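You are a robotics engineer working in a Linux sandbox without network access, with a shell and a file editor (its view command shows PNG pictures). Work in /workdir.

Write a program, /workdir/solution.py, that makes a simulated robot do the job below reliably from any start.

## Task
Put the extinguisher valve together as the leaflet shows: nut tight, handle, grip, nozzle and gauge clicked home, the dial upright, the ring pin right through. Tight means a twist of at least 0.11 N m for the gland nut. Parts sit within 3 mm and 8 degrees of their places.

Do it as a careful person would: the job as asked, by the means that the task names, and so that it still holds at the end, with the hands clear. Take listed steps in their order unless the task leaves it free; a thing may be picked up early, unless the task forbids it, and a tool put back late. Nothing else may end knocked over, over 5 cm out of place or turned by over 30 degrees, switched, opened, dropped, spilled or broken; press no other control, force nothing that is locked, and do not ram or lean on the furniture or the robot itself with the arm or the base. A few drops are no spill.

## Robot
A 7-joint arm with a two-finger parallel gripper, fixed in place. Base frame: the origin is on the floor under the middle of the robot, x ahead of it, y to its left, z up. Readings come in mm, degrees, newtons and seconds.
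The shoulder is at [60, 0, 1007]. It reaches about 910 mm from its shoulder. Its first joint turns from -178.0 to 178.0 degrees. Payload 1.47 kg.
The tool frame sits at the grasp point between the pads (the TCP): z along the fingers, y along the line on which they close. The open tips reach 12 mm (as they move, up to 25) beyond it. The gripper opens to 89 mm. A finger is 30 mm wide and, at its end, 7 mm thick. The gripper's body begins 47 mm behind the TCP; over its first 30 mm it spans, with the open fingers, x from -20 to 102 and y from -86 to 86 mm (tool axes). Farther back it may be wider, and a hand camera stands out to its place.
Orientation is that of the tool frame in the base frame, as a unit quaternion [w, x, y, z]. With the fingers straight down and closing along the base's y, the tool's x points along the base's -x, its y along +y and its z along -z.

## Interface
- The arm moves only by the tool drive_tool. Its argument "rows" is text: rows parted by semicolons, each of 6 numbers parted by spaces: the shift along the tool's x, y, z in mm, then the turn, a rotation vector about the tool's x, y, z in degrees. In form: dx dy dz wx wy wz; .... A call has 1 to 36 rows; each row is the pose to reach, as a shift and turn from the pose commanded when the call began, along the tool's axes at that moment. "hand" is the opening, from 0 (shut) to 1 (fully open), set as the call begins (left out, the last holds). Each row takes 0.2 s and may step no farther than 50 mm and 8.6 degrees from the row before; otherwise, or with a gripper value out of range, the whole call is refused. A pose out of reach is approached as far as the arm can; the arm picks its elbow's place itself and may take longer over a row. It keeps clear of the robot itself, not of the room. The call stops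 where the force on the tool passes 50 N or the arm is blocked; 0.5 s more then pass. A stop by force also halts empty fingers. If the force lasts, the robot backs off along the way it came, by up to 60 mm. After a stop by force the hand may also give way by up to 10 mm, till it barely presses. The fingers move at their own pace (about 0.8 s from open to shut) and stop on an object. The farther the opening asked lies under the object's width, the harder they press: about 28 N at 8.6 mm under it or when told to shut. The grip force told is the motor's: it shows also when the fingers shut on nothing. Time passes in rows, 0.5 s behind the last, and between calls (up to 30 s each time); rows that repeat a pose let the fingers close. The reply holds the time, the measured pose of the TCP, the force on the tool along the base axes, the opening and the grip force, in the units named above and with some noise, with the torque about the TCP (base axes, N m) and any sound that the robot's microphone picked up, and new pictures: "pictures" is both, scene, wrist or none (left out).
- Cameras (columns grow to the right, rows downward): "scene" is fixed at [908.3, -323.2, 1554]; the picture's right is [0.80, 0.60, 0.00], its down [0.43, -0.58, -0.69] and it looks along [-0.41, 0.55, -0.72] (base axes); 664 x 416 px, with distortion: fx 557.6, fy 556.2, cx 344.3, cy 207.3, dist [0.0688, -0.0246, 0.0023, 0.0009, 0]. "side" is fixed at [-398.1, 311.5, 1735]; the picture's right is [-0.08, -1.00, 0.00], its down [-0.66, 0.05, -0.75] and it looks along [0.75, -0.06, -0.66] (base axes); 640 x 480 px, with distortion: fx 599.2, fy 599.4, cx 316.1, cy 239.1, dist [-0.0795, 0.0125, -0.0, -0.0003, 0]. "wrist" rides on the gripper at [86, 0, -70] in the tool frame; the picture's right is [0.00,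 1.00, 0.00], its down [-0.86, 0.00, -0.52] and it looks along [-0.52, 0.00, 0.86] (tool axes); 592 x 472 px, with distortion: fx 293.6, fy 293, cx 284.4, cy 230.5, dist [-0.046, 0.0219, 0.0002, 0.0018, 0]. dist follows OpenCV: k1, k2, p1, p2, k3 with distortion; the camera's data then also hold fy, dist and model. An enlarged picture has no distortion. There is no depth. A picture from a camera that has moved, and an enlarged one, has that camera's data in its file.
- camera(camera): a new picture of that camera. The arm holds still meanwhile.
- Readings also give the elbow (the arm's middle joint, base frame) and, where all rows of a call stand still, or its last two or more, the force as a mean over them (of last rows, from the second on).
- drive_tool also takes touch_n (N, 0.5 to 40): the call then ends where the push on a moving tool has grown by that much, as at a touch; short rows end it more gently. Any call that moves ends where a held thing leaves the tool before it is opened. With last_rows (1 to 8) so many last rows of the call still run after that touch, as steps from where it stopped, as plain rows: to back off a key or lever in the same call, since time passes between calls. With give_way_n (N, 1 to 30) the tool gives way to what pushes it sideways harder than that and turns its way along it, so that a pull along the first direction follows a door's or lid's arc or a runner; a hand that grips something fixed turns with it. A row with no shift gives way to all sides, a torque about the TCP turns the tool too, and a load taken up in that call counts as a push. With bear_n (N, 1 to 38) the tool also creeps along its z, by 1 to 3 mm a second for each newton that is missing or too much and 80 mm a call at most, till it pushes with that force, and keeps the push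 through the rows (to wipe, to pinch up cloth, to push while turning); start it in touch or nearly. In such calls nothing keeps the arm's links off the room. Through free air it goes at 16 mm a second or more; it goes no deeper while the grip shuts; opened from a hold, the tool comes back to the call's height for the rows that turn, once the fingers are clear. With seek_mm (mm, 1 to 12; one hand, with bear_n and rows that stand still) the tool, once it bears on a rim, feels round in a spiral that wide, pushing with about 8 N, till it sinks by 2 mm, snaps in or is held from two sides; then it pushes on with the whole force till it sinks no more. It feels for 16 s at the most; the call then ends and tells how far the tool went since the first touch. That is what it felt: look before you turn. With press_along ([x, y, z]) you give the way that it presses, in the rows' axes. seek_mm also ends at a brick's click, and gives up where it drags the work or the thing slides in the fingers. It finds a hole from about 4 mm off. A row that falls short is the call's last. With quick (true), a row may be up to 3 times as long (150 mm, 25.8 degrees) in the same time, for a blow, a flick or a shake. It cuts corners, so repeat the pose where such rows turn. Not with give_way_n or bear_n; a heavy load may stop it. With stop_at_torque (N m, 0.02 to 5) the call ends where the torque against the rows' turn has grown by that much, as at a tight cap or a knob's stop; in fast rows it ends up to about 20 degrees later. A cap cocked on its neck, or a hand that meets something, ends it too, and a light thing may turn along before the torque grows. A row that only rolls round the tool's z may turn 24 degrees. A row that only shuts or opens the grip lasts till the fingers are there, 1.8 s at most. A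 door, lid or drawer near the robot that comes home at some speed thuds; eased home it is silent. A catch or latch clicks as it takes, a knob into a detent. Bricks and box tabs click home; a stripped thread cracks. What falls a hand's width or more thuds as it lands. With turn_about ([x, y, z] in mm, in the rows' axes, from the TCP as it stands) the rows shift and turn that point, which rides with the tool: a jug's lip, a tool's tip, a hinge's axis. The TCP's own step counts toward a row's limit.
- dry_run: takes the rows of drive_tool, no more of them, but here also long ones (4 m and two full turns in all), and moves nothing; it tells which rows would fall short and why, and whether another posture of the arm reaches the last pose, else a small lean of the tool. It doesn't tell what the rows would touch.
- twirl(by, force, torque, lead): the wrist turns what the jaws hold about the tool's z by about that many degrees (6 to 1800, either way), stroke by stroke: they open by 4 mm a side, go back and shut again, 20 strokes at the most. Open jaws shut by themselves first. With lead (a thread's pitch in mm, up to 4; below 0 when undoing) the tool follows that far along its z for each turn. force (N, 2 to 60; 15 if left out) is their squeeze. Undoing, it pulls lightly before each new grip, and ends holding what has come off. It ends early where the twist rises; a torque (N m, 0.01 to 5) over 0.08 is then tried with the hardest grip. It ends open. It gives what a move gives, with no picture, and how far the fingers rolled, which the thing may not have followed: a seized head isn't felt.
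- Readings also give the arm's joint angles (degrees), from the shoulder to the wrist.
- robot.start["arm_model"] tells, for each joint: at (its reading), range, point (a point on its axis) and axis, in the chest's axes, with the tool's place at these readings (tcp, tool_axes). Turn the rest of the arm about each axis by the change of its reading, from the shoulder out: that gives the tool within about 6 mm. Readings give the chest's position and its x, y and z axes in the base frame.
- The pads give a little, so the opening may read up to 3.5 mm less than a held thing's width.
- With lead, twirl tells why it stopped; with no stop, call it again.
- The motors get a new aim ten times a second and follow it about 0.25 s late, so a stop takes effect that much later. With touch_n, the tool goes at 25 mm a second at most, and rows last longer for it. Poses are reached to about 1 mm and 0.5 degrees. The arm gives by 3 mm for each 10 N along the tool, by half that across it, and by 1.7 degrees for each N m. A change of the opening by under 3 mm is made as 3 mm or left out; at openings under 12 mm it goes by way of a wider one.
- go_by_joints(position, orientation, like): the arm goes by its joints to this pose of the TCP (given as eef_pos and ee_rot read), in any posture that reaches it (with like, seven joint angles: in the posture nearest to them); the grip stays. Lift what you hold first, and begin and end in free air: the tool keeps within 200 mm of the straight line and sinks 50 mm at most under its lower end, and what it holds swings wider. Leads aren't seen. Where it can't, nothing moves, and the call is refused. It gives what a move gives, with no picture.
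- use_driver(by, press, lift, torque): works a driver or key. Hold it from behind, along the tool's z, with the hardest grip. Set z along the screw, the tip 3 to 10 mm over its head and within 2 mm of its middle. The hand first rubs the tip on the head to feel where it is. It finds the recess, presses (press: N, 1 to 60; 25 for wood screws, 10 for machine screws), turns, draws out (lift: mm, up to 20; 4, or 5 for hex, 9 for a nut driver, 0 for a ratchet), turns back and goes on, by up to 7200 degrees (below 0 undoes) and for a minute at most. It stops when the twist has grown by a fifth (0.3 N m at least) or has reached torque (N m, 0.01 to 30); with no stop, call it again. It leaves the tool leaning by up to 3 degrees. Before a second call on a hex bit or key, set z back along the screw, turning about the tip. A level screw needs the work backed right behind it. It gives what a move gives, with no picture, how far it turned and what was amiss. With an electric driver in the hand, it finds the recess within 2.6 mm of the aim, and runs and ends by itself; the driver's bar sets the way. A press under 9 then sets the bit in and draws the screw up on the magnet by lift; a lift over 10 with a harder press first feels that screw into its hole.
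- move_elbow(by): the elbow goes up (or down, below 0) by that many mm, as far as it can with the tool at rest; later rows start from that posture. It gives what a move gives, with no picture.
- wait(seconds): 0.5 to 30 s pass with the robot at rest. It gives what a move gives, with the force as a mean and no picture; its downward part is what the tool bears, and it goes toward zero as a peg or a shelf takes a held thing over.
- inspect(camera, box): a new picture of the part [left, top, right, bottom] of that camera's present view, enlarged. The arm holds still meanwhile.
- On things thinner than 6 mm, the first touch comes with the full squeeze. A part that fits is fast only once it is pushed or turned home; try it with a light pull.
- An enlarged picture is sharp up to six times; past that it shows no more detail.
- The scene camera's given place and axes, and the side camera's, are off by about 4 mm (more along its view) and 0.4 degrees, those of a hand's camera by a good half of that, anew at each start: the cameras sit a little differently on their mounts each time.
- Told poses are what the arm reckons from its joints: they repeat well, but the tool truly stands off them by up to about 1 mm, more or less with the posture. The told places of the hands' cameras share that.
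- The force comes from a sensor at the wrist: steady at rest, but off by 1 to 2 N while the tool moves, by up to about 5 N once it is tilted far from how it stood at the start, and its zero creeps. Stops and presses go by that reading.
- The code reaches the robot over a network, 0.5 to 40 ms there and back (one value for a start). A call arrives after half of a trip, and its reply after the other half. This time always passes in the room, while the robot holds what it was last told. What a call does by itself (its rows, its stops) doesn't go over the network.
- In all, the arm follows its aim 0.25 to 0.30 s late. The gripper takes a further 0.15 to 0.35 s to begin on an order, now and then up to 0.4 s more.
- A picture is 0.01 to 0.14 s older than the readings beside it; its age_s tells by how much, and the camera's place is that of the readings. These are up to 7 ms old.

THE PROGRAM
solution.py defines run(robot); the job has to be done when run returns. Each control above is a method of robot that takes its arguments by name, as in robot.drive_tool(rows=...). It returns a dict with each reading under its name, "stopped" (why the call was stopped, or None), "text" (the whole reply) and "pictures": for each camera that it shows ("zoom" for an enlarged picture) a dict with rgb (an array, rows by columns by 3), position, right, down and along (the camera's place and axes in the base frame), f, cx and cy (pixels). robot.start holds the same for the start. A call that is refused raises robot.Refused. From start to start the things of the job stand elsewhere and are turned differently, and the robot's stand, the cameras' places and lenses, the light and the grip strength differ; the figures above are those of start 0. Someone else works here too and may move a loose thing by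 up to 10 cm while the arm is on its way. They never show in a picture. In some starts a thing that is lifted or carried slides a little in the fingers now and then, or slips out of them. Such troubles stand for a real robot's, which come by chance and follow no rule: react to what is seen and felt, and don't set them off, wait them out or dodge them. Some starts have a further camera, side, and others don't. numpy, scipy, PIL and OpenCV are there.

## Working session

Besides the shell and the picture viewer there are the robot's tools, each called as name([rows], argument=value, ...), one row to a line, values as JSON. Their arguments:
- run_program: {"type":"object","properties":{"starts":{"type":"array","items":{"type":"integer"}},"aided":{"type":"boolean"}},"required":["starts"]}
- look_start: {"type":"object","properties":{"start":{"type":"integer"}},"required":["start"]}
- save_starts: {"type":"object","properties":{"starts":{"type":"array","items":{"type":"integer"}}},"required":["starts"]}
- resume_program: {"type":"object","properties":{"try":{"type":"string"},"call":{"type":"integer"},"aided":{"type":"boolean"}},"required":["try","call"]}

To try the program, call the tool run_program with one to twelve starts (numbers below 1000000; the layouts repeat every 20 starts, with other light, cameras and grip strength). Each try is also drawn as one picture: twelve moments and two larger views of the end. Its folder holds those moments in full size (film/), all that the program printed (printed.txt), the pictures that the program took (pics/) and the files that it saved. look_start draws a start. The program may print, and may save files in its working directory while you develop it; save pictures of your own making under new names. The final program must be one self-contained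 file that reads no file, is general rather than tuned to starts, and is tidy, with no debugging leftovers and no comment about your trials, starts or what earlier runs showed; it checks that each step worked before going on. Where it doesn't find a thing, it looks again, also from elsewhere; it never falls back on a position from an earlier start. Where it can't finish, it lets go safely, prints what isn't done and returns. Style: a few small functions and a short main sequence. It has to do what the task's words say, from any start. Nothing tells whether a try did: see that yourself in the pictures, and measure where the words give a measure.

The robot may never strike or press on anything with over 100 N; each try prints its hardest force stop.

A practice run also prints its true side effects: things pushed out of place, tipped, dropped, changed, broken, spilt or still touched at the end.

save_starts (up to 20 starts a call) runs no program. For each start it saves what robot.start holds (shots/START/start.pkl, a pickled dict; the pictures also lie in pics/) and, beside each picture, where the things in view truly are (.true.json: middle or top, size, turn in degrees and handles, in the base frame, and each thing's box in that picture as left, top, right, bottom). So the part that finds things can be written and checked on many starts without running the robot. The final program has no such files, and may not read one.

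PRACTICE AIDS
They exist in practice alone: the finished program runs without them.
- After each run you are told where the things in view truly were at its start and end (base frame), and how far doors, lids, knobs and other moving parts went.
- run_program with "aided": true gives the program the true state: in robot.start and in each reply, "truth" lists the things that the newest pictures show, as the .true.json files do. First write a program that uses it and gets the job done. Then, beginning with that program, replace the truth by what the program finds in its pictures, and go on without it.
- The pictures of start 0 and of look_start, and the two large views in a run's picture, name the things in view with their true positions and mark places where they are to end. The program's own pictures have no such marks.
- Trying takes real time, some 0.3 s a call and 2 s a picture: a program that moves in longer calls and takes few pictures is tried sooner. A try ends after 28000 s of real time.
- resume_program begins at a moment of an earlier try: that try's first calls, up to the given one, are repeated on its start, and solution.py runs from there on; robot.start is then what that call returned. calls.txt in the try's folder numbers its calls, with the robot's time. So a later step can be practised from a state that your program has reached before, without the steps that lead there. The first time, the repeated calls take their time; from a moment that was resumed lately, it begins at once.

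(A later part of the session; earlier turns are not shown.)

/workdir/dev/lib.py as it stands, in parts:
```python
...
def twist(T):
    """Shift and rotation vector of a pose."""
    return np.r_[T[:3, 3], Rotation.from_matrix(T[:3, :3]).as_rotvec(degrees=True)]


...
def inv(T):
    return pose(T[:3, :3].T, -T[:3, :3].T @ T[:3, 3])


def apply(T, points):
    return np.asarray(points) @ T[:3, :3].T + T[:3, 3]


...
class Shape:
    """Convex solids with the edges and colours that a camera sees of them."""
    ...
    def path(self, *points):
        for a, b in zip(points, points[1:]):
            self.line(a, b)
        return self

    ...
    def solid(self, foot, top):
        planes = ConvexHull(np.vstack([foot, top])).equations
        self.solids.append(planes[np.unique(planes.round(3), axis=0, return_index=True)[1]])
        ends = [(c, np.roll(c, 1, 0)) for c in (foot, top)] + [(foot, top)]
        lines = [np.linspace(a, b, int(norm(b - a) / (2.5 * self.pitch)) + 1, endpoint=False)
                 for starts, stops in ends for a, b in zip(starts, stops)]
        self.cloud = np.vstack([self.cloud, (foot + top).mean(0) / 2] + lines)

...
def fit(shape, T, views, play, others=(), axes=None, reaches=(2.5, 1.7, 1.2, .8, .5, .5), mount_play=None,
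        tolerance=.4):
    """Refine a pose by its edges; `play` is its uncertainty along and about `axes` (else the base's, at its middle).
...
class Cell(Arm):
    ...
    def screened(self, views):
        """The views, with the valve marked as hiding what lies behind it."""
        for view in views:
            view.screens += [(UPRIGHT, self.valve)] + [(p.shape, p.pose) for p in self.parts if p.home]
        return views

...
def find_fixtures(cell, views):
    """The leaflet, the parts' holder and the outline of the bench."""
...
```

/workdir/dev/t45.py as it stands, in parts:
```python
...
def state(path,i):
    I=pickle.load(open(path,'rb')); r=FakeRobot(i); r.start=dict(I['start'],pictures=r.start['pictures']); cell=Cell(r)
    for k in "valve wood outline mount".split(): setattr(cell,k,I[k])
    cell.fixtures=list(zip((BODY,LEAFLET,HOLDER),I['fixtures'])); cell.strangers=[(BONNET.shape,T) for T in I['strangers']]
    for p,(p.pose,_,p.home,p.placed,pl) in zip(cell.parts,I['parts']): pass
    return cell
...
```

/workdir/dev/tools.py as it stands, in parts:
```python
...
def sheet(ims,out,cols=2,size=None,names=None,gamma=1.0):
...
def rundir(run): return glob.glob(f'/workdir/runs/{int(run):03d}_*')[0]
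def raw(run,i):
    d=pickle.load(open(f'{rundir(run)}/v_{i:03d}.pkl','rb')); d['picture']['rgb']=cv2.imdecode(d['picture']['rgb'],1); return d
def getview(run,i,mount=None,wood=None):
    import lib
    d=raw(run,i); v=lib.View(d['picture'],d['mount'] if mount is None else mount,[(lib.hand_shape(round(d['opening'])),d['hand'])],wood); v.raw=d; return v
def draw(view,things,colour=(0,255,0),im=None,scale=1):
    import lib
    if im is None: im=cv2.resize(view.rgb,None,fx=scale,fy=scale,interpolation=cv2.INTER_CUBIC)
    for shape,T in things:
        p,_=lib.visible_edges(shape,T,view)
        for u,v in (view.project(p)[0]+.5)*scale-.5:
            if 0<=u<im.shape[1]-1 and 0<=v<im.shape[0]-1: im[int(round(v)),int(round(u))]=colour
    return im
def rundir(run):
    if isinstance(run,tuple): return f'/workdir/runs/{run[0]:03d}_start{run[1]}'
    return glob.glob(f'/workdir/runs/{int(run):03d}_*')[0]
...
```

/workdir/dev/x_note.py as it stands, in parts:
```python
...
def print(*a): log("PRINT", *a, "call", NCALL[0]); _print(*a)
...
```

```bash
cd /workdir; cat src/9_*.py; cat dev/t45.py dev/t46.py dev/x_log.py dev/x_note.py dev/x_drop.py dev/tools.py
```

```text
# ---------------------------------------------------------------- handling

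def go_near(cell, T, q, offset):
    """Travel to the pose that lies by an offset beside T, in the posture akin to q."""
    near = shift(offset) @ T
    postures, reached = cell.chain.solve([near], q)
    if not reached[0]:
        raise Trouble("the way to a hold is out of reach")
    cell.travel(near, postures[0], touch_n=8)


def perched(cell, part):
    return part.pose is not None and bottom(part.shape, part.pose) > cell.table + 35


def take(cell, part):
    """Grip the part as planned, after a last look, and lift it or draw it off the valve."""
    plan, width = part.plan, part.plan.group.width
    T = plan.poses[0] @ plan.grasp
    cell.fingers(width + MARGIN)
    go_near(cell, T, plan.postures[0], -45 * T[:3, 2])
    view = cell.picture(apply(plan.poses[0], part.shape.middle), part.shape.radius + 15)
    starts = [shift(d) @ plan.poses[0] for d in (0 * Z, *2.5 * around(Z, 4))]
    seen, score = best_match(part.shape, starts, [view], (1.2, 1.2, .5, .3, .3, 1.5), cell.things(part))
    note("pregrasp", part, seen, score, plan.poses[0])
    if score < .42:
        raise Trouble(f"the {part.name} is no longer where it was")
    T = seen @ plan.grasp
    cell.home_in(T @ shift(-30 * Z))
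    if cell.advance(T[:3, 2], 30, touch_n=4) > 3:
        raise Trouble(f"the fingers met something at the {part.name}")
    if part.name == "ring pin" and not plan.group.seats:       # lying flat, it is caught only with the tips right down
        cell.lower(2)
    cell.fingers(0)
    if not max(2, width - 3.5) < cell.opening < width + 2.5:
        cell.fingers(width + MARGIN)
        raise Trouble(f"the {part.name} was not gripped properly")
    cell.held, cell.in_hand = part, inv(plan.grasp @ nudge(twist(inv(T) @ cell.T) * [1, 0, 1, 0, 1, 0]))
    cell.advance(*((-cell.way(part), part.lead) if perched(cell, part) else (Z, 25)))


def let_go(cell):
    """Open the fingers a little and draw them back."""
    if cell.held:
        cell.held.pose, cell.held = cell.carried, None
    cell.line(cell.T, opening=cell.opening + MARGIN)
    cell.advance(cell.T[:3, 2], -40)


def measure_hold(cell, view):
    """Find how the held part sits between the pads now: it may have slid on the way. False if it is not made out."""
    part, pads = cell.held, cell.T @ shift(15 * Z)
    play = 1.5, .4, 1.5, part.wobble, 1.5, part.wobble
    T, score = matched(part.shape, cell.carried, [view], play, cell.things(), pads)
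    note("inhand", part, T, score, cell.carried)
    cell.in_hand = inv(cell.T) @ read_dial(part, T, [view])
    return score > .42


def set_down(cell, goal, posture):
    """Put the held part on the bench or into the holder, in that pose."""
    part = cell.held
    go_near(cell, goal @ inv(cell.in_hand), posture, 22 * Z)
    measure_hold(cell, cell.picture(apply(cell.carried, part.shape.middle), part.shape.radius + 15))
    cell.home_in(shift(20 * Z) @ goal @ inv(cell.in_hand))
    if cell.lower(22) > 7:
        raise Trouble(f"the {part.name} met something as it was set down")
    let_go(cell)
    part.pose = goal


def hemmed_in(cell, part):
    return bottom(part.shape, part.pose) < cell.table + 3 and clearance(part.shape, part.pose, cell.things(part)) < 10


def draw_clear(cell, part):
    """Draw a part towards free room, with the shut finger tips on its top."""
    note("DRAG")
    top, hand, ways, others = foremost(part.shape, part.pose, Z), hand_shape(0), 25 * around(Z, 16), cell.things(part)
    room = clearances(part.shape, part.pose, ways, others, 25) + clearances(part.shape, part.pose, ways / 2, others, 2)
    outward, off_bench = ways @ unit(top - cell.chain.shoulder), cell.from_edge(top + 2 * ways) < 20
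    way = ways[np.argmax(room - 25 * off_bench - outward / 10)]
    leans = [SAME] + [turn(axis, lean) for axis in around(Z, 8) for lean in (20, 40, 55)]
    turns = [L @ turn(X, 180) @ S for L in leans for S in spins(30)]
    goals = [shift(top - foremost(hand, R, -Z)) @ R for R in turns]
    postures, strain = cell.chain.postures(goals, cell.table)
    path = np.array([20 * Z, 10 * Z, 0 * Z, way / 2, way, way + 15 * Z, way + 30 * Z])
    gaps = np.array([clearances(hand, T, path, others, 10).min() if reached else 0
                     for T, reached in zip(goals, np.isfinite(strain))])
    best = np.argmin(strain + [angle(R[:3, 2], -Z) / 20 for R in turns] - gaps + 100 * (gaps < 2))
    if gaps[best] < 2:
        raise Trouble(f"the fingers cannot get at the {part.name}")
    cell.fingers(0)
    go_near(cell, goals[best], postures[best], 20 * Z)
    cell.lower(24)
    cell.advance(-Z, 2.5)
    cell.line(shift(way) @ cell.aim, 3)
    cell.advance(Z, 30)
    part.pose = None if perched(cell, part) else shift(way) @ part.pose


def put_back(cell, part):
    """Set the held part down the way it was taken up, on a free spot of the bench if one is handy."""
    taken = part.plan.poses[0]
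    goals = [stood(part, S @ taken, spot) for spot in free_spots(cell, part) for S in spins(30)] + [taken]
    hands = [T @ inv(cell.in_hand) for T in goals]
    postures, strain = cell.chain.postures(hands, cell.table)
    best = np.argmin(strain - [cell.gap(T, 10) for T in hands] + 8 * (np.arange(len(goals)) == len(goals) - 1))
    set_down(cell, goals[best], postures[best])


def recover(cell):
    """Put down what is held, or has slipped and was caught again, and get the hand clear of everything."""
    with suppress(Trouble):
        if cell.held:
            put_back(cell, cell.held)
    with suppress(Trouble):
        cell.line(cell.aim, rest=3)
        if cell.held or cell.opening > 1.5 and cell.reading["grip_force"] > 10:
            cell.lower(cell.lowest(cell.T))
            let_go(cell)
        elif min(cell.gap(cell.T, 15), cell.lowest(cell.T)) < 15:
            cell.line(cell.T @ shift(-35 * Z), 15, 1)


# ---------------------------------------------------------------- assembling

def valve_seen(cell, view):
    """Where a picture shows the valve; the arm and the camera are a little off in each posture."""
    return fit(BODY, cell.valve, [view], (1.3, 1.3, 1.3, .2, .2, .3), cell.things()[1:] + cell.moving(cell.T)[1:])[0]


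def line_up(cell, part, way):
    """Line the held part up before its seat by sight. Returns its pose at the seat."""
    before, goal = shift(-part.lead * way), part.plan.poses[1]
    cell.line(before @ goal @ inv(cell.in_hand), 15, 1)
    view = cell.picture((apply(cell.carried, part.shape.middle) + apply(cell.valve, 70 * Z)) / 2, 70)
    seen = measure_hold(cell, view)
    goal = valve_seen(cell, view) @ inv(cell.valve) @ goal
    note("host", None, goal, 0, part.plan.poses[1])
    T = goal @ inv(cell.in_hand)
    if not seen or min(cell.lowest(T), clearance(hand_shape(round(cell.opening)), T, cell.things(), 1)) < -.5:
        raise Trouble(f"the {part.name} has slid too far in the fingers")
    cell.home_in(before @ T)
    return goal


def slide_in(cell, part, goal, way):
    """Move the held part to its seat, feeling for the opening where it catches, and click it in.

    Rubbing round on the rim would turn the nozzle in the fingers, so that one is only touched to it here and there.
    """
    def left():
        return (goal - cell.carried)[:3, 3] @ way

    idle, cell.clicked = cell.force, False
    for again in range(3):
        if again and part.name == "nozzle":
            cell.probe(way)
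        elif again:
            cell.seek(way)
        cell.advance(way, max(0, left() + 6), touch_n=part.touch)
        note("left %.1f" % left())
        if left() < part.entered:
            if part.clicks:
                cell.press(way, left() + 3, part.force, idle)
                note("pressed %.1f" % left())
            if cell.clicked or part.name != "grip":     # a grip that has not clicked would tip off
                return True
            break
    cell.advance(way, left() - part.lead)
    return False


def insert(cell, part):
    way = cell.way(part)
    go_near(cell, part.plan.poses[1] @ inv(cell.in_hand), part.plan.postures[1], -part.lead * way)
    if not any(slide_in(cell, part, line_up(cell, part, way), way) for _ in range(2)):
        raise Trouble(f"the {part.name} did not go in")
    part.placed = True
    let_go(cell)
    return cell.clicked


def push_home(cell, part):
    """Press on the back of a placed part with the finger tips. True if it clicks or is felt to be all the way in."""
    way, plan, goal = cell.way(part), part.seating, part.seating.poses[1]
    opening = 8 if part.name == "gauge" else max(0, plan.group.width - 10)
    hand = pose((goal @ plan.grasp)[:3, :3])
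    leading_edge = apply(hand, (np.clip(150 * way @ hand[:3, 0], -15, 15), 0, tip_reach(opening)))
    T = shift(apply(goal, part.shape.cloud[:, 2].max() * Z) - leading_edge) @ hand
    cell.fingers(opening)
    go_near(cell, T, plan.postures[1], -20 * way)
    cell.home_in(shift(-20 * way) @ T)
    idle, cell.clicked = cell.force, False
    left = cell.advance(way, 20, touch_n=4)
    note("tips at %.1f" % left)
    force = cell.press(way, left + 3 * part.clicks, 43 if part.clicks else 8, idle)
    left = (T - cell.T)[:3, 3] @ way
    cell.advance(way, -15)
    return cell.clicked or left < 1.5 and (force > 30 or not part.clicks)


def tighten(cell):
    """Grip the placed nut from above and screw it down until the twist rises."""
    goals = [cell.valve @ shift((98 + tip_reach(27)) * Z) @ turn(X, 180) @ S for S in spins(30)]
    postures, strain = cell.chain.postures(goals, cell.table)
    best = np.argmin(strain + (postures[:, 6] / 150) ** 2)
    cell.fingers(38)
    go_near(cell, goals[best], postures[best], 35 * Z)
    cell.home_in(shift(30 * Z) @ goals[best])
    if cell.advance(-Z, 30, touch_n=4) > 3:
        raise Trouble("the fingers met something at the nut")
    tight = any("torque" in str(cell.call("twirl", by=720, force=20, torque=.2, lead=1.5)["stopped"]) for _ in range(3))
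    cell.aim = cell.T
    cell.advance(Z, 45)
    return tight


def seat_views(cell, part, sides=((-50, 35), (50, 35))):
    """Pictures of a part's seat, each set right by the valve body in it."""
    middle = apply(part.seating.poses[1], part.shape.middle)
    views = [cell.look(middle, part.shape.radius + 40, *side, 220) for side in sides]
    for view in views:
        view.T = cell.valve @ inv(valve_seen(cell, view)) @ view.T
    return views


def find_perched(cell, part, views):
    """The pose in which the part hangs askew at its seat, or None."""
    way, seat, others = cell.way(part), part.seating.poses[1], cell.things(part)
    axes = frame(way, cell.valve[:3, :3] @ (X + Z), apply(seat, part.shape.middle))
    spots = apply(axes, np.vstack([grid(*[range(-15, 16, 3)] * 2, out) for out in np.arange(12, -part.lead, -3)]))
    spots = spots[~BODY.contains(apply(inv(cell.valve), spots))]
    upright, found = pose(seat[:3, :3]) @ shift(-part.shape.middle), []
    for lean in (0, 6, 12, 18, 24, 32, 42, 54, 66, 78, 90):
        poses = [turn((axes @ S)[:3, 0], lean) @ upright for S in spins(30 if lean else 360)]
        found += search(part.shape, poses, spots, views, 3, 1)
    found.sort(key=lambda f: -f[0])
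    fits = [matched(part.shape, T, views, (3, 3, 3, 8, 8, 8), others) for _, T in found[:5]]
    T, score = max(fits, key=lambda f: f[1], default=(None, 0))
    note("perched", part, T, score, seat)
    return T if score > .75 else None


def check_seat(cell, part):
    """Look whether the part is right home, or straight at its seat and worth a push, or has to be taken off again."""
    way, hidden = cell.way(part), part.settles > 20
    home = part.pose = shift(part.settles * way) @ part.seating.poses[1]
    views = seat_views(cell, part, [(0, 88)]) if hidden else seat_views(cell, part)
    starts = [shift(-out * way) @ home for out in ((0,) if hidden else (0, 4, 8))]
    T, score = best_match(part.shape, starts, views, (2, 2, 2, 3, 3, 3), [] if hidden else cell.things(part))
    T = read_dial(part, T, views)
    note("final", part, T, score, home)
    off, askew = norm(apply(T, part.shape.middle) - apply(home, part.shape.middle)), norm(twist(inv(home) @ T)[3:])
    fast = part.secured or not (part.clicks or part.name == "gland nut")
    rim_bare = coloured(views, "bright", apply(cell.valve, 10 * around(Z, 24) + 99 * Z)).mean() < .05
    there = score > .52 and rim_bare if hidden else score > .45
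    turned = there and part.name == "gauge" and askew > 7.5
    part.home = there and fast and off < (4.5 if part.clicks else 2.5) and askew < 7.5
    part.placed = part.home or there and part.pushes < 2 and not turned
    if part.placed or turned:
        part.pose = home if part.home else T
    else:
        part.pose = find_perched(cell, part, seat_views(cell, part) if hidden else views)


def advance_part(cell, part):
    """Bring the part one stage nearer to being home."""
    if part.placed:
        part.pushes += 1
        part.secured = tighten(cell) if part.name == "gland nut" else push_home(cell, part)
    else:
        if not perched(cell, part):
            locate(cell, part)
        part.plan, part.secured, part.pushes = choose_plan(cell, part), False, 0
        if not part.plan or part.plan.cost > 15 and hemmed_in(cell, part):
            return draw_clear(cell, part)
        note("plan", part)
        take(cell, part)
        if not part.plan.seating:
            return set_down(cell, part.plan.poses[1], part.plan.postures[1])
        part.seating = part.plan
        part.secured = insert(cell, part)
    check_seat(cell, part)


def install(cell, part):
    """Work on one part until it is home, putting right what goes wrong."""
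    troubles = 0
    for _ in range(18):
        try:
            if part.pose is None and part.seating:
                check_seat(cell, part)
            if part.home:
                return
            advance_part(cell, part)
        except Lost:
            raise
        except Trouble as trouble:
            print(f"{trouble}; trying again")
            recover(cell)
            troubles += 1
            if perched(cell, part):
                part.pose = None
            if part.plan:
                part.plan.group.costs = part.plan.group.costs + 1
            if troubles % 3 == 0 and not part.placed:
                take_stock(cell, 25 * (-1) ** troubles)
    raise Lost(f"the {part.name} could not be fitted")


def run(robot):
    cell = Cell(robot)
    parked = cell.T, cell.q
    try:
        find_valve(cell)
        take_stock(cell, 0)
        for part in cell.parts:
            install(cell, part)
        for part in cell.parts[4:-1]:       # see that the later steps have loosened nothing
            check_seat(cell, part)
            install(cell, part)
    except Trouble as trouble:
        print(f"Stopped: {trouble}. Not done: {', '.join(p.name for p in cell.parts if not p.home)}.")
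        recover(cell)
    with suppress(Trouble):
        cell.travel(*parked)
"""t45.py: ways from the gauge to its seat in 051/138"""
< truncated lines 330-340 >
..._name__=='__main__':
  for c in (326,353,389):
    cell=state('/workdir/runs/051_start138/c_%d.pkl'%c,18); p=cell.parts[6]; pl=choose_plan(cell,p)
    cell.held,cell.in_hand=p,inv(pl.grasp); cell.reading=dict(cell.reading,gripper_width=30)
    A=shift(25*Z)@pl.poses[0]@pl.grasp; qa=cell.chain.solve([A],pl.postures[0])[0][0]
    B=shift(-17*cell.way(p))@pl.poses[1]@pl.grasp; qb=cell.chain.solve([B],pl.postures[1])[0][0]
    print(c,qa.round(),qb.round())
    H=(60,105,150,200,260,340)
    E=[cell.raised(B,qb,h) for h in H]
    for h,e in zip(H,E): print('  end',h,e and (apply(inv(cell.valve),e[0][:3,3]).round(),e[1].round(),cell.chain.strain(e[1][None],cell.table)))
    for h in H[1:]:
        s=cell.raised(A,qa,h); o=''
        for e in E:
            if not(s and e): o+='     -    '; continue
            poses=cell.chain.forward(np.linspace(s[1],e[1],37))[0]
            o+=' %4d/%3d%s'%(min(cell.lowest(U) for U in poses),min(cell.gap(U,30) for U in poses),'*' if min(cell.gap(U,30) for U in poses)>max(3,min(cell.gap(s[0],30),cell.gap(e[0],30))-8) else ' ')
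        print('  start',h,o)
"""t46.py RUN START CHECKPOINT FIRSTPIC...: replay surveys, list the sightings of the first loose part"""
from t45 import *
run,start,c=map(int,sys.argv[1:4])
for p0 in map(int,sys.argv[4:]):
    cell=state(f'{rundir((run,start))}/c_{c}.pkl',start)
    views=cell.screened([getview((run,start),k,None,cell.wood) for k in range(p0,p0+12)])
    find_fixtures(cell,views); L=inv(cell.valve)@cell.fixtures[1][1]
    print('pics',p0,'leaflet',twist(L).round(1),'holder',[twist(inv(cell.valve)@T).round(1) for _,T in cell.fixtures[2:]])
    F=recognise(cell,views,3,floor_spots(cell))
    print('  ',[('%.2f'%f.score,apply(inv(cell.valve),f.middle).round(0).tolist(),int(angle(f.pose[:3,2],Z)),round(float(clearance(f.part.shape,f.pose,cell.fixtures,9)),1)) for f in F if f.part is cell.parts[0]])
    t=[t for v in views for t in v.raw['truth'] if 'spring' in t['name']]; c0=np.array(t[-1]['centre']); print('   truth',apply(inv(cell.valve),c0).round(0),len(t))
    sheet([crop(v,cell.parts[0].shape,[shift(c0-12*Z)],200,margin=2.5) for v in views],'/workdir/v/s%d_%d.png'%(start,p0),12)

import pickle, time
np.set_printoptions(precision=2, suppress=True, linewidth=200)
LOG = open('log.txt', 'w')
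def log(*a): LOG.write(' '.join(map(str, a)) + '\n'); LOG.flush()
TRUTH, PICS, T0 = {}, [], time.time()
KNOWN = ('stopped', 'text', 'time_s', 'eef_pos', 'ee_rot', 'force', 'torque', 'gripper_width', 'grip_force', 'joint angles', 'elbow', 'chest position', 'chest axes', 'truth', 'pictures', "heard", "joints allow a turn about the tool's z of", "mean force")
_call = Arm.call
NCALL, HELD = [0], []
def _logged(self, control, **k):
    try: r = _call(self, control, **k); NCALL[0] += 1
    except Trouble as e:
        log("  REFUSED %d" % NCALL[0], e, "from q", self.q, {a: np.round(b, 2) for a, b in k.items() if a != "rows"}); raise
    for t in r.get("truth", []): TRUTH[t["name"] + (str([round(c / 20) for c in t["centre"][:2]]) if t["name"].startswith("tap") else "")] = t
    if "gripper_width" in r:
        V = getattr(self, "valve", SAME)
        extra = ""
        with suppress(IndexError, AttributeError):
            part = self.held or [p for p in self.parts if not p.home][0]; t = truth_of(part); c = np.array(t["centre"])
            extra = "| %s %s/%s" % (apply(inv(V), c).round(0), t.get("tilt", 0), t.get("yaw"))
            if self.held: extra += " tool %s" % apply(inv(self.T), c).round(1); HELD.append((NCALL[0], part.name, self.T, c, t.get("tilt", 0), t.get("yaw"), self.opening)); pickle.dump(HELD, open("held.pkl", "wb"))
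        log("    %d [%s] t=%.1f r=%d" % (NCALL[0], control[:5], r["time_s"], time.time() - T0), apply(inv(V), r["eef_pos"]).round(1), "w", r["gripper_width"], "F", (V[:3, :3].T @ self.force).round(1), extra, r.get("heard", ""), (r["stopped"] or "")[:60], [(k, r[k]) for k in r if k not in KNOWN and not k.startswith("stopped")] or "")
    elif control == "inspect":
        p = dict(r["pictures"]["zoom"]); ok, p["rgb"] = cv2.imencode(".png", p["rgb"])
        pickle.dump(dict(picture=p, hand=self.T, opening=self.opening, camera=k["camera"], mount=self.mount, q=self.q, truth=r.get("truth"), valve=getattr(self, "valve", None)), open("v_%03d.pkl" % len(PICS), "wb"))
        log("    %d [picture %d]" % (NCALL[0], len(PICS))); PICS.append(1)
    return r
Arm.call = _logged
Part.rest = 0
def truth_of(part):
    return [v for k, v in TRUTH.items() if part.name.split()[-1] in k and not k.startswith('tap')][0]
NOTES = []
def note(what, part=None, T=None, score=0, before=None):
    cell = CELL[0]
    if what == "plan":
        p = part; pl = p.plan
        return log("PLAN", p.name, "rest", p.rest, "SEAT" if pl.seating else "STOPOVER", "%.1f" % pl.cost, "w", pl.group.width, "tilts", [int(angle((U @ pl.grasp)[:3, 2], -Z)) for U in pl.poses], "at", apply(inv(cell.valve), apply(p.pose, p.shape.middle)).round(0), "call", NCALL[0])
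    if T is None: return log("  " + what, "clicked" * cell.clicked, "call", NCALL[0])
    V = pose(cell.valve[:3, :3]); mid = part.shape.middle if part else 70 * Z
    d = apply(T, mid) - apply(before, mid); s = "  %s %s p%d %.2f moved %s turn %s" % (what, part.name.split()[-1] if part else "", len(PICS) - 1, score, apply(inv(V), d).round(1), twist(inv(before) @ T)[3:].round(1))
    t = None
    if part and TRUTH:
        with suppress(IndexError):
            t = truth_of(part); e = np.array(t["centre"]) - apply(T, mid); s += " err %s tilt %s/%.0f" % (apply(inv(V), e).round(1), t.get("tilt"), angle(T[:3, 2], Z))
    log(s)
    names = {id(BODY): "BODY", id(LEAFLET): "LEAFLET", id(HOLDER): "HOLDER", id(BONNET.shape): "BONNET", **{id(p.shape): i for i, p in enumerate(cell.parts)}}
    pic = len(PICS) - 1
    if what == "inhand" and EXTRA: fixed_pictures(cell, (apply(T, mid) + apply(cell.valve, 70 * Z)) / 2 if norm(apply(T, mid) - apply(cell.valve, 70 * Z)) < 120 else apply(T, mid), 70)
    NOTES.append(dict(what=what, part=part and cell.parts.index(part), T=T, before=before, score=score, pic=pic, truth=t, hand=cell.T, wood=cell.wood, valve=cell.valve, things=[(names[id(s)], U) for s, U in cell.things(part)]))
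    pickle.dump(NOTES, open("notes.pkl", "wb"))
CELL, EXTRA = [], False
def fixed_pictures(cell, point, radius, tag=None):
    for camera, lens in cell.robot.start["pictures"].items():
        if camera == "wrist": continue
        local = apply(inv(told_pose(lens)), point); size = np.array(lens["rgb"].shape[1::-1])
        half = size * np.clip(lens["f"] * radius / max(local[2], 1) / size[1], 1 / 12, .49)
        middle = np.clip([lens["cx"], lens["cy"]] + lens["f"] * local[:2] / max(local[2], 1), half, size - half)
        if tag: log(tag, camera, len(PICS))
        cell.call("inspect", camera=camera, box=[int(v) for v in np.r_[middle - half, middle + half]])
_stock = take_stock
def take_stock(cell, side):
    first = cell.outline is None
    _stock(cell, side)
    if EXTRA and first: fixed_pictures(cell, apply(cell.valve, 50 * Z), 80, "CALIB")
def save(cell, tag):
    pickle.dump(dict(valve=cell.valve, mount=cell.mount, lenses={k: dict(v, rgb=v['rgb'].shape) for k, v in cell.robot.start['pictures'].items()}, wood=cell.wood, outline=cell.outline, fixtures=[T for _, T in cell.fixtures], strangers=[T for _, T in cell.strangers],
        parts=[(p.pose, p.rest, p.home, p.placed, p.plan and dict(vars(p.plan), group=p.holds.index(p.plan.group))) for p in cell.parts], start={k: v for k, v in cell.start.items() if k != "pictures"}, held=cell.parts.index(cell.held) if cell.held else None, in_hand=cell.in_hand, aim=cell.aim), open("c_%d.pkl" % NCALL[0], "wb"))
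    log("CHECKPOINT", tag, NCALL[0])
def restore(robot, path):
    I = pickle.load(open(path, "rb")); now = robot.start; robot.start = dict(I["start"], **{k: v for k, v in now.items() if k != "pictures"}); robot.start["pictures"] = {}
    NCALL[0] = int(path.split("_")[-1][:-4])
    cell = Cell(robot); cell.start = I["start"]
    for k in "valve wood outline in_hand aim".split(): setattr(cell, k, I[k])
    cell.mount = I["mount"] if "mount" in I else I["mounts"]["wrist"]
    robot.start["pictures"] = {k: dict(v, rgb=np.zeros(v["rgb"], np.uint8)) for k, v in I["lenses"].items()}
    cell.fixtures = list(zip((BODY, LEAFLET, HOLDER), I["fixtures"])); cell.strangers = [(BONNET.shape, T) for T in I["strangers"]]
    for p, (p.pose, p.rest, p.home, p.placed, pl) in zip(cell.parts, I["parts"]):
        p.plan = pl and Plan(**dict(pl, group=p.holds[min(pl["group"], len(p.holds) - 1)])); p.secured = p.home; p.seating = p.plan if p.plan and p.plan.seating else None
    cell.held = None if I["held"] is None else cell.parts[I["held"]]
    return cell
_init = Cell.__init__
def _cell(self, robot): CELL.append(self); self.start = robot.start; _init(self, robot)
Cell.__init__ = _cell
_advance = advance_part
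def advance_part(cell, part): save(cell, part.name); _advance(cell, part)
_print = print
def print(*a): log("PRINT", *a, "call", NCALL[0]); _print(*a)
_run = run
def run(robot):
    import traceback, resource
    try: _run(robot)
    except Exception: log("CRASH", traceback.format_exc()[-900:])
    log("END calls", NCALL[0], "real %d s" % (time.time() - T0), "cpu %d s" % time.process_time(), "rss", resource.getrusage(0).ru_maxrss // 1000, "home", "".join("01"[int(p.home)] for p in CELL[0].parts))
_take, DROPPED = take, set()
def take(cell, part):
    _take(cell, part)
    if part.name in DROPPED: return
    DROPPED.add(part.name)
    rng = np.random.default_rng(int(abs(cell.valve[0, 3]) * 100) + len(DROPPED) + 100)
    spots = apply(cell.valve, grid(range(-220, 261, 20), range(-120, 101, 20))); spots = spots[cell.from_edge(spots) > 85]
    room = np.min([norm(spots[:, None, :2] - apply(T, shape.cloud[::4])[:, :2]).min(1) for shape, T in cell.things(part)], 0)
    spot = spots[np.argmax(np.minimum(room, part.shape.radius + 25) + rng.uniform(0, 15, len(spots)))]
    Us = [stood(part, pose(Rotation.random(random_state=rng).as_matrix()), spot + 20 * Z) for _ in range(160)]
    if part.name in ("gauge", "gland nut"): Us.sort(key=lambda U: U[2, 2])
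    if part.name in ("stem",): Us.sort(key=lambda U: abs(U[2, 2] - .2))
    hands = [U @ inv(cell.in_hand) for U in Us]
    q, s = cell.chain.postures(hands, cell.table)
    ok = [i for i in range(160) if s[i] < 5 and cell.lowest(hands[i]) > 10 and cell.gap(hands[i], 20) >= 15]
    if not ok: return
    cell.travel(hands[ok[0]], q[ok[0]]); cell.fingers(min(88, cell.opening + 25)); cell.advance(Z, 90)
    t = truth_of(part); log("DROPPED", part.name, apply(inv(cell.valve), t["centre"]).round(), t.get("tilt"), "call", NCALL[0]); cell.fingers(0)
import numpy as np, cv2, pickle, glob, json, os, sys
np.set_printoptions(precision=2, suppress=True, linewidth=160)
def ray(p,u,v):
    if 'dist' in p:
        K=np.array([[p['f'],0,p['cx']],[0,p.get('fy',p['f']),p['cy']],[0,0,1]])
        x,y=cv2.undistortPoints(np.array([[[u,v]]],float),K,np.array(p['dist'],float))[0,0]
    else: x,y=(u-p['cx'])/p['f'],(v-p['cy'])/p.get('fy',p['f'])
    d=np.array(p['right'])*x+np.array(p['down'])*y+np.array(p['along']); return np.array(p['position'],float),d/np.linalg.norm(d)
def onz(p,u,v,z):
    o,d=ray(p,u,v); return o+d*(z-o[2])/d[2]
def tri(obs):
    A=np.zeros((3,3));b=np.zeros(3);R=[]
    for p,u,v in obs:
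        o,d=ray(p,u,v);M=np.eye(3)-np.outer(d,d);A+=M;b+=M@o;R.append((M,o))
    X=np.linalg.solve(A,b);return X,[round(float(np.linalg.norm(M@(X-o))),2) for M,o in R]
def load(run,name):
    f=glob.glob(f'/workdir/runs/{run}*/**/s_{name}.pkl',recursive=True); return pickle.load(open(f[0],'rb'))
def sheet(ims,out,cols=2,size=None,names=None,gamma=1.0):
    g=[]
    for i,x in enumerate(ims):
        im=(x['rgb'] if isinstance(x,dict) else x)[:,:,::-1].copy()
        if gamma!=1: im=(255*(im/255.)**gamma).astype(np.uint8)
        if size is None: size=im.shape[1::-1]
        if im.shape[1::-1]!=tuple(size): im=cv2.resize(im,size,interpolation=cv2.INTER_AREA)
        n=names[i] if names else (x.get('name','') if isinstance(x,dict) else '')
        cv2.putText(im,str(n),(4,16),0,0.55,(0,255,255),1); g.append(im)
    while len(g)%cols: g.append(g[0]*0)
    cv2.imwrite(out,np.vstack([np.hstack(g[i:i+cols]) for i in range(0,len(g),cols)]))
def rundir(run): return glob.glob(f'/workdir/runs/{int(run):03d}_*')[0]
def raw(run,i):
    d=pickle.load(open(f'{rundir(run)}/v_{i:03d}.pkl','rb')); d['picture']['rgb']=cv2.imdecode(d['picture']['rgb'],1); return d
def getview(run,i,mount=None,wood=None):
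    import lib
    d=raw(run,i); v=lib.View(d['picture'],d['mount'] if mount is None else mount,[(lib.hand_shape(round(d['opening'])),d['hand'])],wood); v.raw=d; return v
def draw(view,things,colour=(0,255,0),im=None,scale=1):
    import lib
    if im is None: im=cv2.resize(view.rgb,None,fx=scale,fy=scale,interpolation=cv2.INTER_CUBIC)
    for shape,T in things:
        p,_=lib.visible_edges(shape,T,view)
        for u,v in (view.project(p)[0]+.5)*scale-.5:
            if 0<=u<im.shape[1]-1 and 0<=v<im.shape[0]-1: im[int(round(v)),int(round(u))]=colour
    return im
def rundir(run):
    if isinstance(run,tuple): return f'/workdir/runs/{run[0]:03d}_start{run[1]}'
    return glob.glob(f'/workdir/runs/{int(run):03d}_*')[0]
def S(i): return (15 if i<10 else 16,i)
def info(i): return pickle.load(open(rundir(S(i))+'/s_all.pkl','rb'))
class FakeRobot:
    class Refused(Exception): pass
    def __init__(s,i): s.start=pickle.load(open(f'/workdir/shots/{i%20}/start.pkl','rb'))
    def camera(s,camera): return {'pictures':s.start['pictures']}
def offline(i):
    import lib
    I=info(i);cell=lib.Cell(FakeRobot(i));cell.valve,cell.mount=I['valve'],I['mount']
    px=getview(S(i),0).rgb.reshape(-1,3);cell.wood=np.median(px[px[:,0]>1.2*px[:,2]],0)
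    cell.fixtures=[(lib.BODY,cell.valve),(lib.LEAFLET,cell.valve@lib.shift(150*lib.Y))]
    return cell,cell.screened([getview(S(i),k,None,cell.wood) for k in range(5,17)]),I['truth']
def notes(run): return pickle.load(open(rundir(run)+'/notes.pkl','rb'))
_P=[]
def parts():
    import lib
    if not _P: _P.extend(lib.make_parts())
    return _P
def things_of(n):
    import lib
    return [(parts()[k].shape if isinstance(k,int) else lib.BONNET.shape if k=='BONNET' else getattr(lib,k),U) for k,U in n['things']]
def crop(view,shape,poses,size=400,gamma=.7,margin=1.25):
    import lib
    cols=[(0,255,0),(255,0,255),(0,255,255)]
    uv=view.project(lib.apply(poses[0],shape.cloud))[0];c=(uv.min(0)+uv.max(0))/2;h=max((uv.max(0)-uv.min(0)).max()/2*margin,40);k=size/2/h
    im=cv2.warpAffine(view.rgb,np.array([[k,0,size/2-k*c[0]],[0,k,size/2-k*c[1]]]),(size,size),flags=cv2.INTER_CUBIC);im=(255*(im/255.)**gamma).astype(np.uint8)
    for T,col in zip(poses,cols):
        p,_=lib.visible_edges(shape,T,view);p=p[view.sees(p)]
        for u,v in (view.project(p)[0]-c)*k+size/2: cv2.circle(im,(int(round(u)),int(round(v))),1,col,-1)
    return im
```

```bash
cd /workdir; head -12 dev/t45.py; cat dev/ends.py; cat dev/ed.py; cat dev/build.sh; bash dev/build.sh dev/x_log.py dev/x_note.py; time dev/py dev/t46.py 52 137 78 28; time dev/py dev/t46.py 52 123 64 10 24 42
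```

```text
"""t45.py: ways from the gauge to its seat in 051/138"""
from tools import *
import lib
from lib import *
lib.note=lambda *a:None
def state(path,i):
    I=pickle.load(open(path,'rb')); r=FakeRobot(i); r.start=dict(I['start'],pictures=r.start['pictures']); cell=Cell(r)
    for k in "valve wood outline mount".split(): setattr(cell,k,I[k])
    cell.fixtures=list(zip((BODY,LEAFLET,HOLDER),I['fixtures'])); cell.strangers=[(BONNET.shape,T) for T in I['strangers']]
    for p,(p.pose,_,p.home,p.placed,pl) in zip(cell.parts,I['parts']): pass
    return cell
if __name__=='__main__':
"""ends.py RUN: measure and draw the dial in the last close-ups of un-aided tries"""
from tools import *
from lib import *
import json
P=make_parts(); G=P[6]; ims=[]
for d in sorted(glob.glob('/workdir/runs/%03d_start*'%int(sys.argv[1]))):
    s=int(d.split('start')[-1]); L=s%20
    I=pickle.load(open(glob.glob('/workdir/runs/01[56]_start%d/s_all.pkl'%L)[0],'rb'))
    V=I['valve'] if isinstance(I,dict) else I[1]
    p=sorted(glob.glob(d+'/pics/*_zoom.png'),key=lambda f:int(f.split('/')[-1].split('_')[0]))
    views=[]
    for f in p[-2:]:
        j=json.load(open(f[:-3]+'json')); j['rgb']=cv2.imread(f)[...,::-1].copy(); j.pop('dist',None); views.append(View(j))
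    T=V@G.seat; th=[(BODY,V)]+[(q.shape,V@shift(q.settles*q.way)@q.seat) for q in P if q is not G]
    ang=[angle(v.eye-apply(T,25*Z),T[:3,2]) for v in views]; v=views[int(np.argmin(ang))]
    U=fit(BODY,V,[v],(4,4,4,.4,.4,.5),th[1:]+[(G.shape,T)],reaches=(5,4,3,2.5,1.7,1.2,.8,.5))[0]; v.T=V@inv(U)@v.T
    T1=fit(G.shape,T,[v],(2,2,1,1,1,.1),th,T)[0]
    r=[matched(G.shape,T1@turn(Z,r),[v],(.5,.5,.5,.5,.5,30),th,T1) for r in (-8,0,8)]
    U,sc=max(r,key=lambda f:f[1]); print(s,'view %d roll %.1f (%.2f)'%(min(ang),twist(inv(T)@U)[5],sc),end='; ')
    g=np.stack(np.meshgrid(np.linspace(-17,17,160),np.linspace(17,-17,160)),-1).reshape(-1,2)
    uv=v.project(apply(T1,25*Z)+g@T[:3,:2].T)[0].reshape(160,160,2).astype(np.float32)
    im=cv2.remap(v.rgb,uv,None,cv2.INTER_CUBIC); im[:,80]=(0,0,255); cv2.putText(im,str(s),(4,150),0,.5,(255,255,0),1); ims.append(im)
cv2.imwrite('/workdir/v/ends.png',np.hstack(ims)[...,::-1])
def sub(f,a,b,n=1):
    import glob
    f=glob.glob('/workdir/src/%s*'%f)[0] if len(str(f))<3 else f
    s=open(f).read(); assert s.count(a)>=1,(f,a); open(f,'w').write(s.replace(a,b) if n==0 else s.replace(a,b,n))
def cut(f,a,b,new):
    import glob
    f=glob.glob('/workdir/src/%s*'%f)[0] if len(str(f))<3 else f
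    s=open(f).read(); i=s.index(a); j=s.index(b,i+1) if b else len(s); open(f,'w').write(s[:i]+new+s[j:])
#!/bin/bash
# usage: build.sh [extra dev files...]  -> solution.py ; dev/lib.py is the importable copy without extras
cd /workdir; cat src/*.py > dev/lib.py; cat dev/lib.py "$@" > solution.py; python3 -m py_compile solution.py
pics 28 leaflet [ 15.  181.    0.   -0.   -0.    5.4] holder [array([191.6,  18.3,  -0.2,  -0. ,  -0. , 161.8])]
   [('0.65', [-183.0, 162.0, 7.0], 90, -3.8), ('0.46', [24.0, -11.0, 17.0], 89, -2.2), ('0.40', [-203.0, 198.0, 12.0], 0, -3.5)]
   truth [491.  -9.  17.] 14
pics 10 leaflet [ 50.  177.    0.    0.   -0.    5.4] holder [array([168.4, -31. ,  -0.1,  -0. ,  -0. , 179.3])]
   [('0.64', [-169.0, 159.0, 12.0], 0, 1.4), ('0.61', [92.0, 4.0, 7.0], 89, 8.6), ('0.57', [-173.0, 179.0, 12.0], 0, 2.8)]
   truth [490.  -9.  17.] 14
pics 24 leaflet [ 40.  177.    0.    0.   -0.    4.2] holder [array([168.9, -31. ,  -0.2,  -0. ,  -0. , 179.3])]
   [('0.60', [-151.0, 154.0, 7.0], 89, 1.0), ('0.56', [-168.0, 158.0, 11.0], 0, -1.9), ('0.41', [358.0, 130.0, 7.0], 90, 9.0)]
   truth [490.  -9.  17.] 14
pics 42 leaflet [ 35.  177.    0.    0.   -0.    5.4] holder [array([168.7, -30.7,  -0.1,  -0. ,  -0. , 179.3])]
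   [('0.68', [-99.0, 161.0, 11.0], 0, -1.7), ('0.65', [93.0, 4.0, 7.0], 90, 9.0), ('0.55', [-70.0, 163.0, 11.0], 0, -1.4), ('0.54', [-166.0, 155.0, 12.0], 0, -2.4)]
   truth [490.  51.  17.] 18
real	0m20.856s
user	0m20.755s
sys	0m0.088s

real	0m58.183s
user	0m57.973s
sys	0m0.168s
```

```bash
cd /workdir; cat > dev/t48.py <<'EOF'
"""t48.py: leaflet overlay in surveys"""
from t45 import *
ims=[]
for run,start,c,p0 in ((52,123,64,42),(52,137,78,28)):
    cell=state(f'{rundir((run,start))}/c_{c}.pkl',start)
    views=cell.screened([getview((run,start),k,None,cell.wood) for k in range(p0,p0+12)])
    find_fixtures(cell,views)
    for k in (1,3,7):
        ims.append(draw(views[k],cell.fixtures[1:2]))
sheet(ims,'/workdir/v/a.png',3,gamma=.8)
EOF
dev/py dev/t48.py
```

```text
(no output)
```

View /workdir/v/a.png

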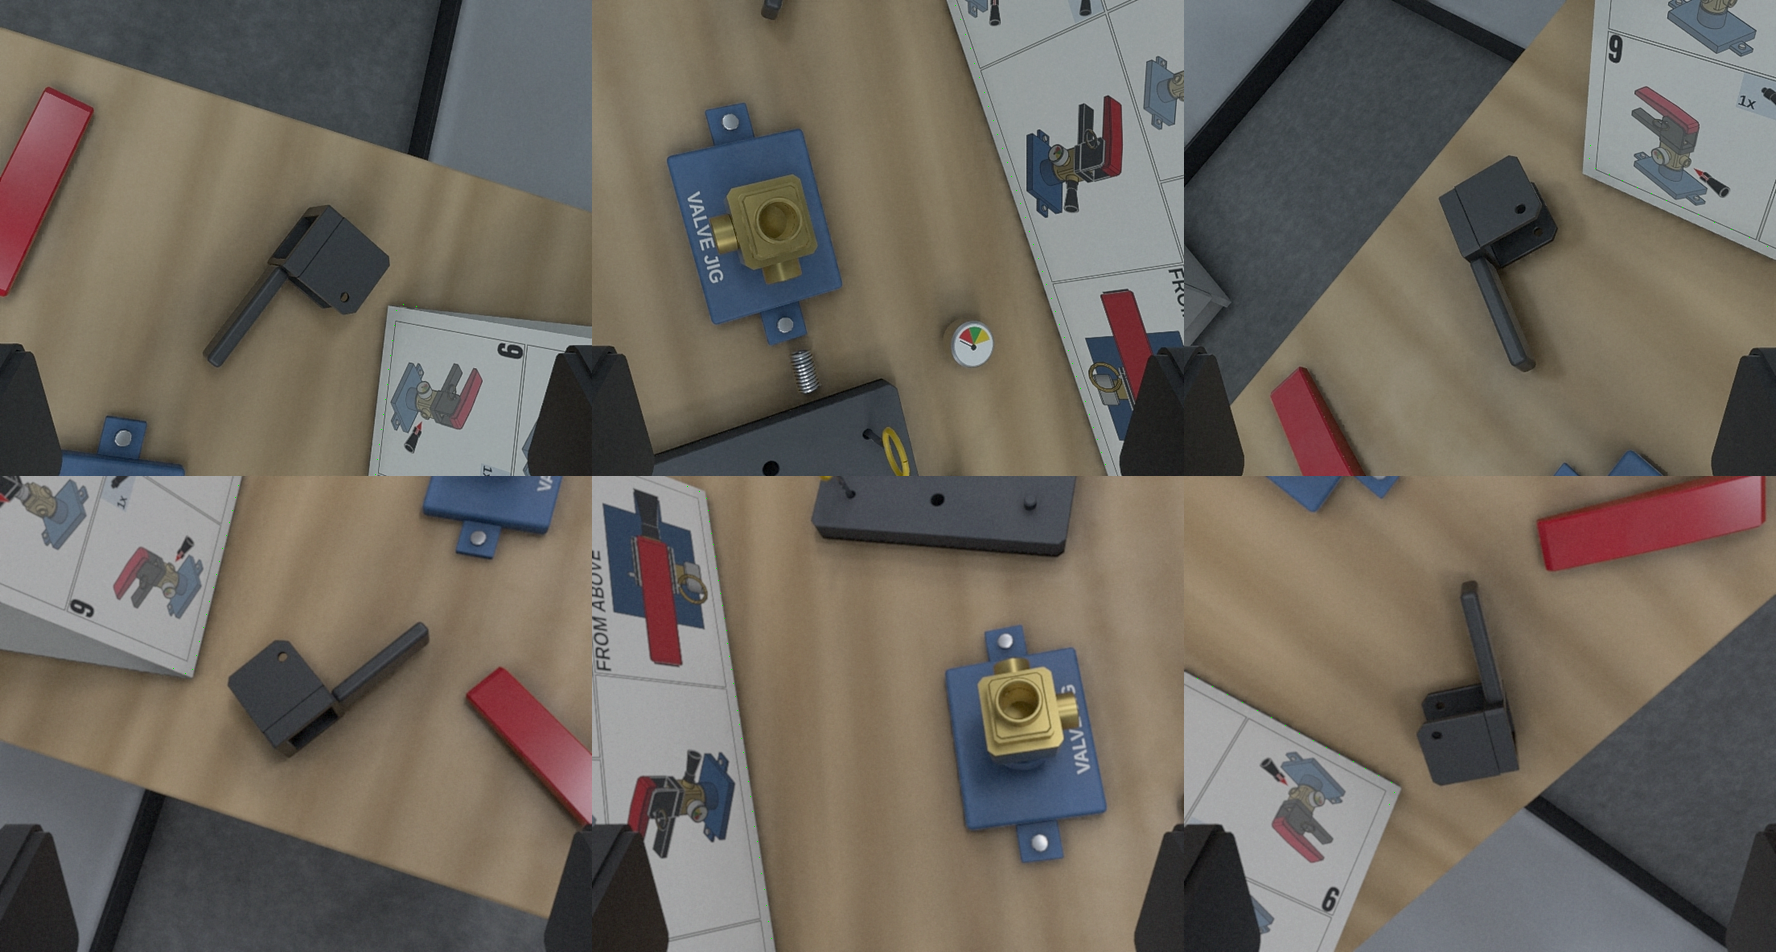

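```bash
cd /workdir; cat > dev/t49.py <<'EOF'
"""t49.py: leaflet fit with visible side edges"""
from t45 import *
def model(w=210,y=52,z=105):
    return Shape(6).path((-w,y,z),(-w,0,0),(w,0,0),(w,y,z))
M=model(); M.solid(*(np.array([(x,5,0),(x,200,0),(x,165,275),(x,150,275)]) for x in (-200,200)))
for run,start,c,p0 in ((52,123,64,10),(52,123,64,24),(52,123,64,42),(52,137,78,10),(52,137,78,28)):
    cell=state(f'{rundir((run,start))}/c_{c}.pkl',start)
    views=cell.screened([getview((run,start),k,None,cell.wood) for k in range(p0,p0+12)])
    find_fixtures(cell,views); L=cell.fixtures[1][1]
    t=[t for v in views for t in v.raw['truth'] if 'leaflet' in t['name']][-1]
    U,s=fit(M,L,views,(15,4,3,4,.02,2),axes=L,reaches=(20,14,9,6,4,3,2,1.5,1),tolerance=.8)
    print(start,twist(inv(cell.valve)@L).round(1),twist(inv(cell.valve)@U).round(1),'%.2f'%s,'truth in fit',apply(inv(U),t['centre']).round(1),t.get('size'),t.get('yaw'))
EOF
dev/py dev/t49.py
```

```text
123 [ 50.  177.    0.    0.   -0.    5.4] [ 37.8 171.5   4.5  -3.4  -0.2   6.1] 1.00 truth in fit [ -0.9  89.7 133.9] [420.0, 193.0, 265.0] -84.0
123 [ 40.  177.    0.    0.   -0.    4.2] [ 38.2 172.7   2.8  -3.3  -0.1   6.3] 0.98 truth in fit [ -1.4  88.8 135.2] [420.0, 193.0, 265.0] -84.0
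123 [ 35.  177.    0.    0.   -0.    5.4] [ 37.9 171.9   4.4  -3.6  -0.2   6.2] 0.99 truth in fit [ -1.  89. 134.] [420.0, 193.0, 265.0] -84.0
137 [ 15.  181.    0.   -0.   -0.    5.4] [ 13.4 178.2   3.6  -3.3  -0.2   5.7] 1.00 truth in fit [ -0.1  87.9 134.5] [420.0, 193.0, 265.0] -39.0
137 [ 15.  181.    0.   -0.   -0.    5.4] [ 13.4 178.5   3.8  -3.3  -0.2   5.7] 1.00 truth in fit [ -0.1  87.7 134.2] [420.0, 193.0, 265.0] -39.0
```

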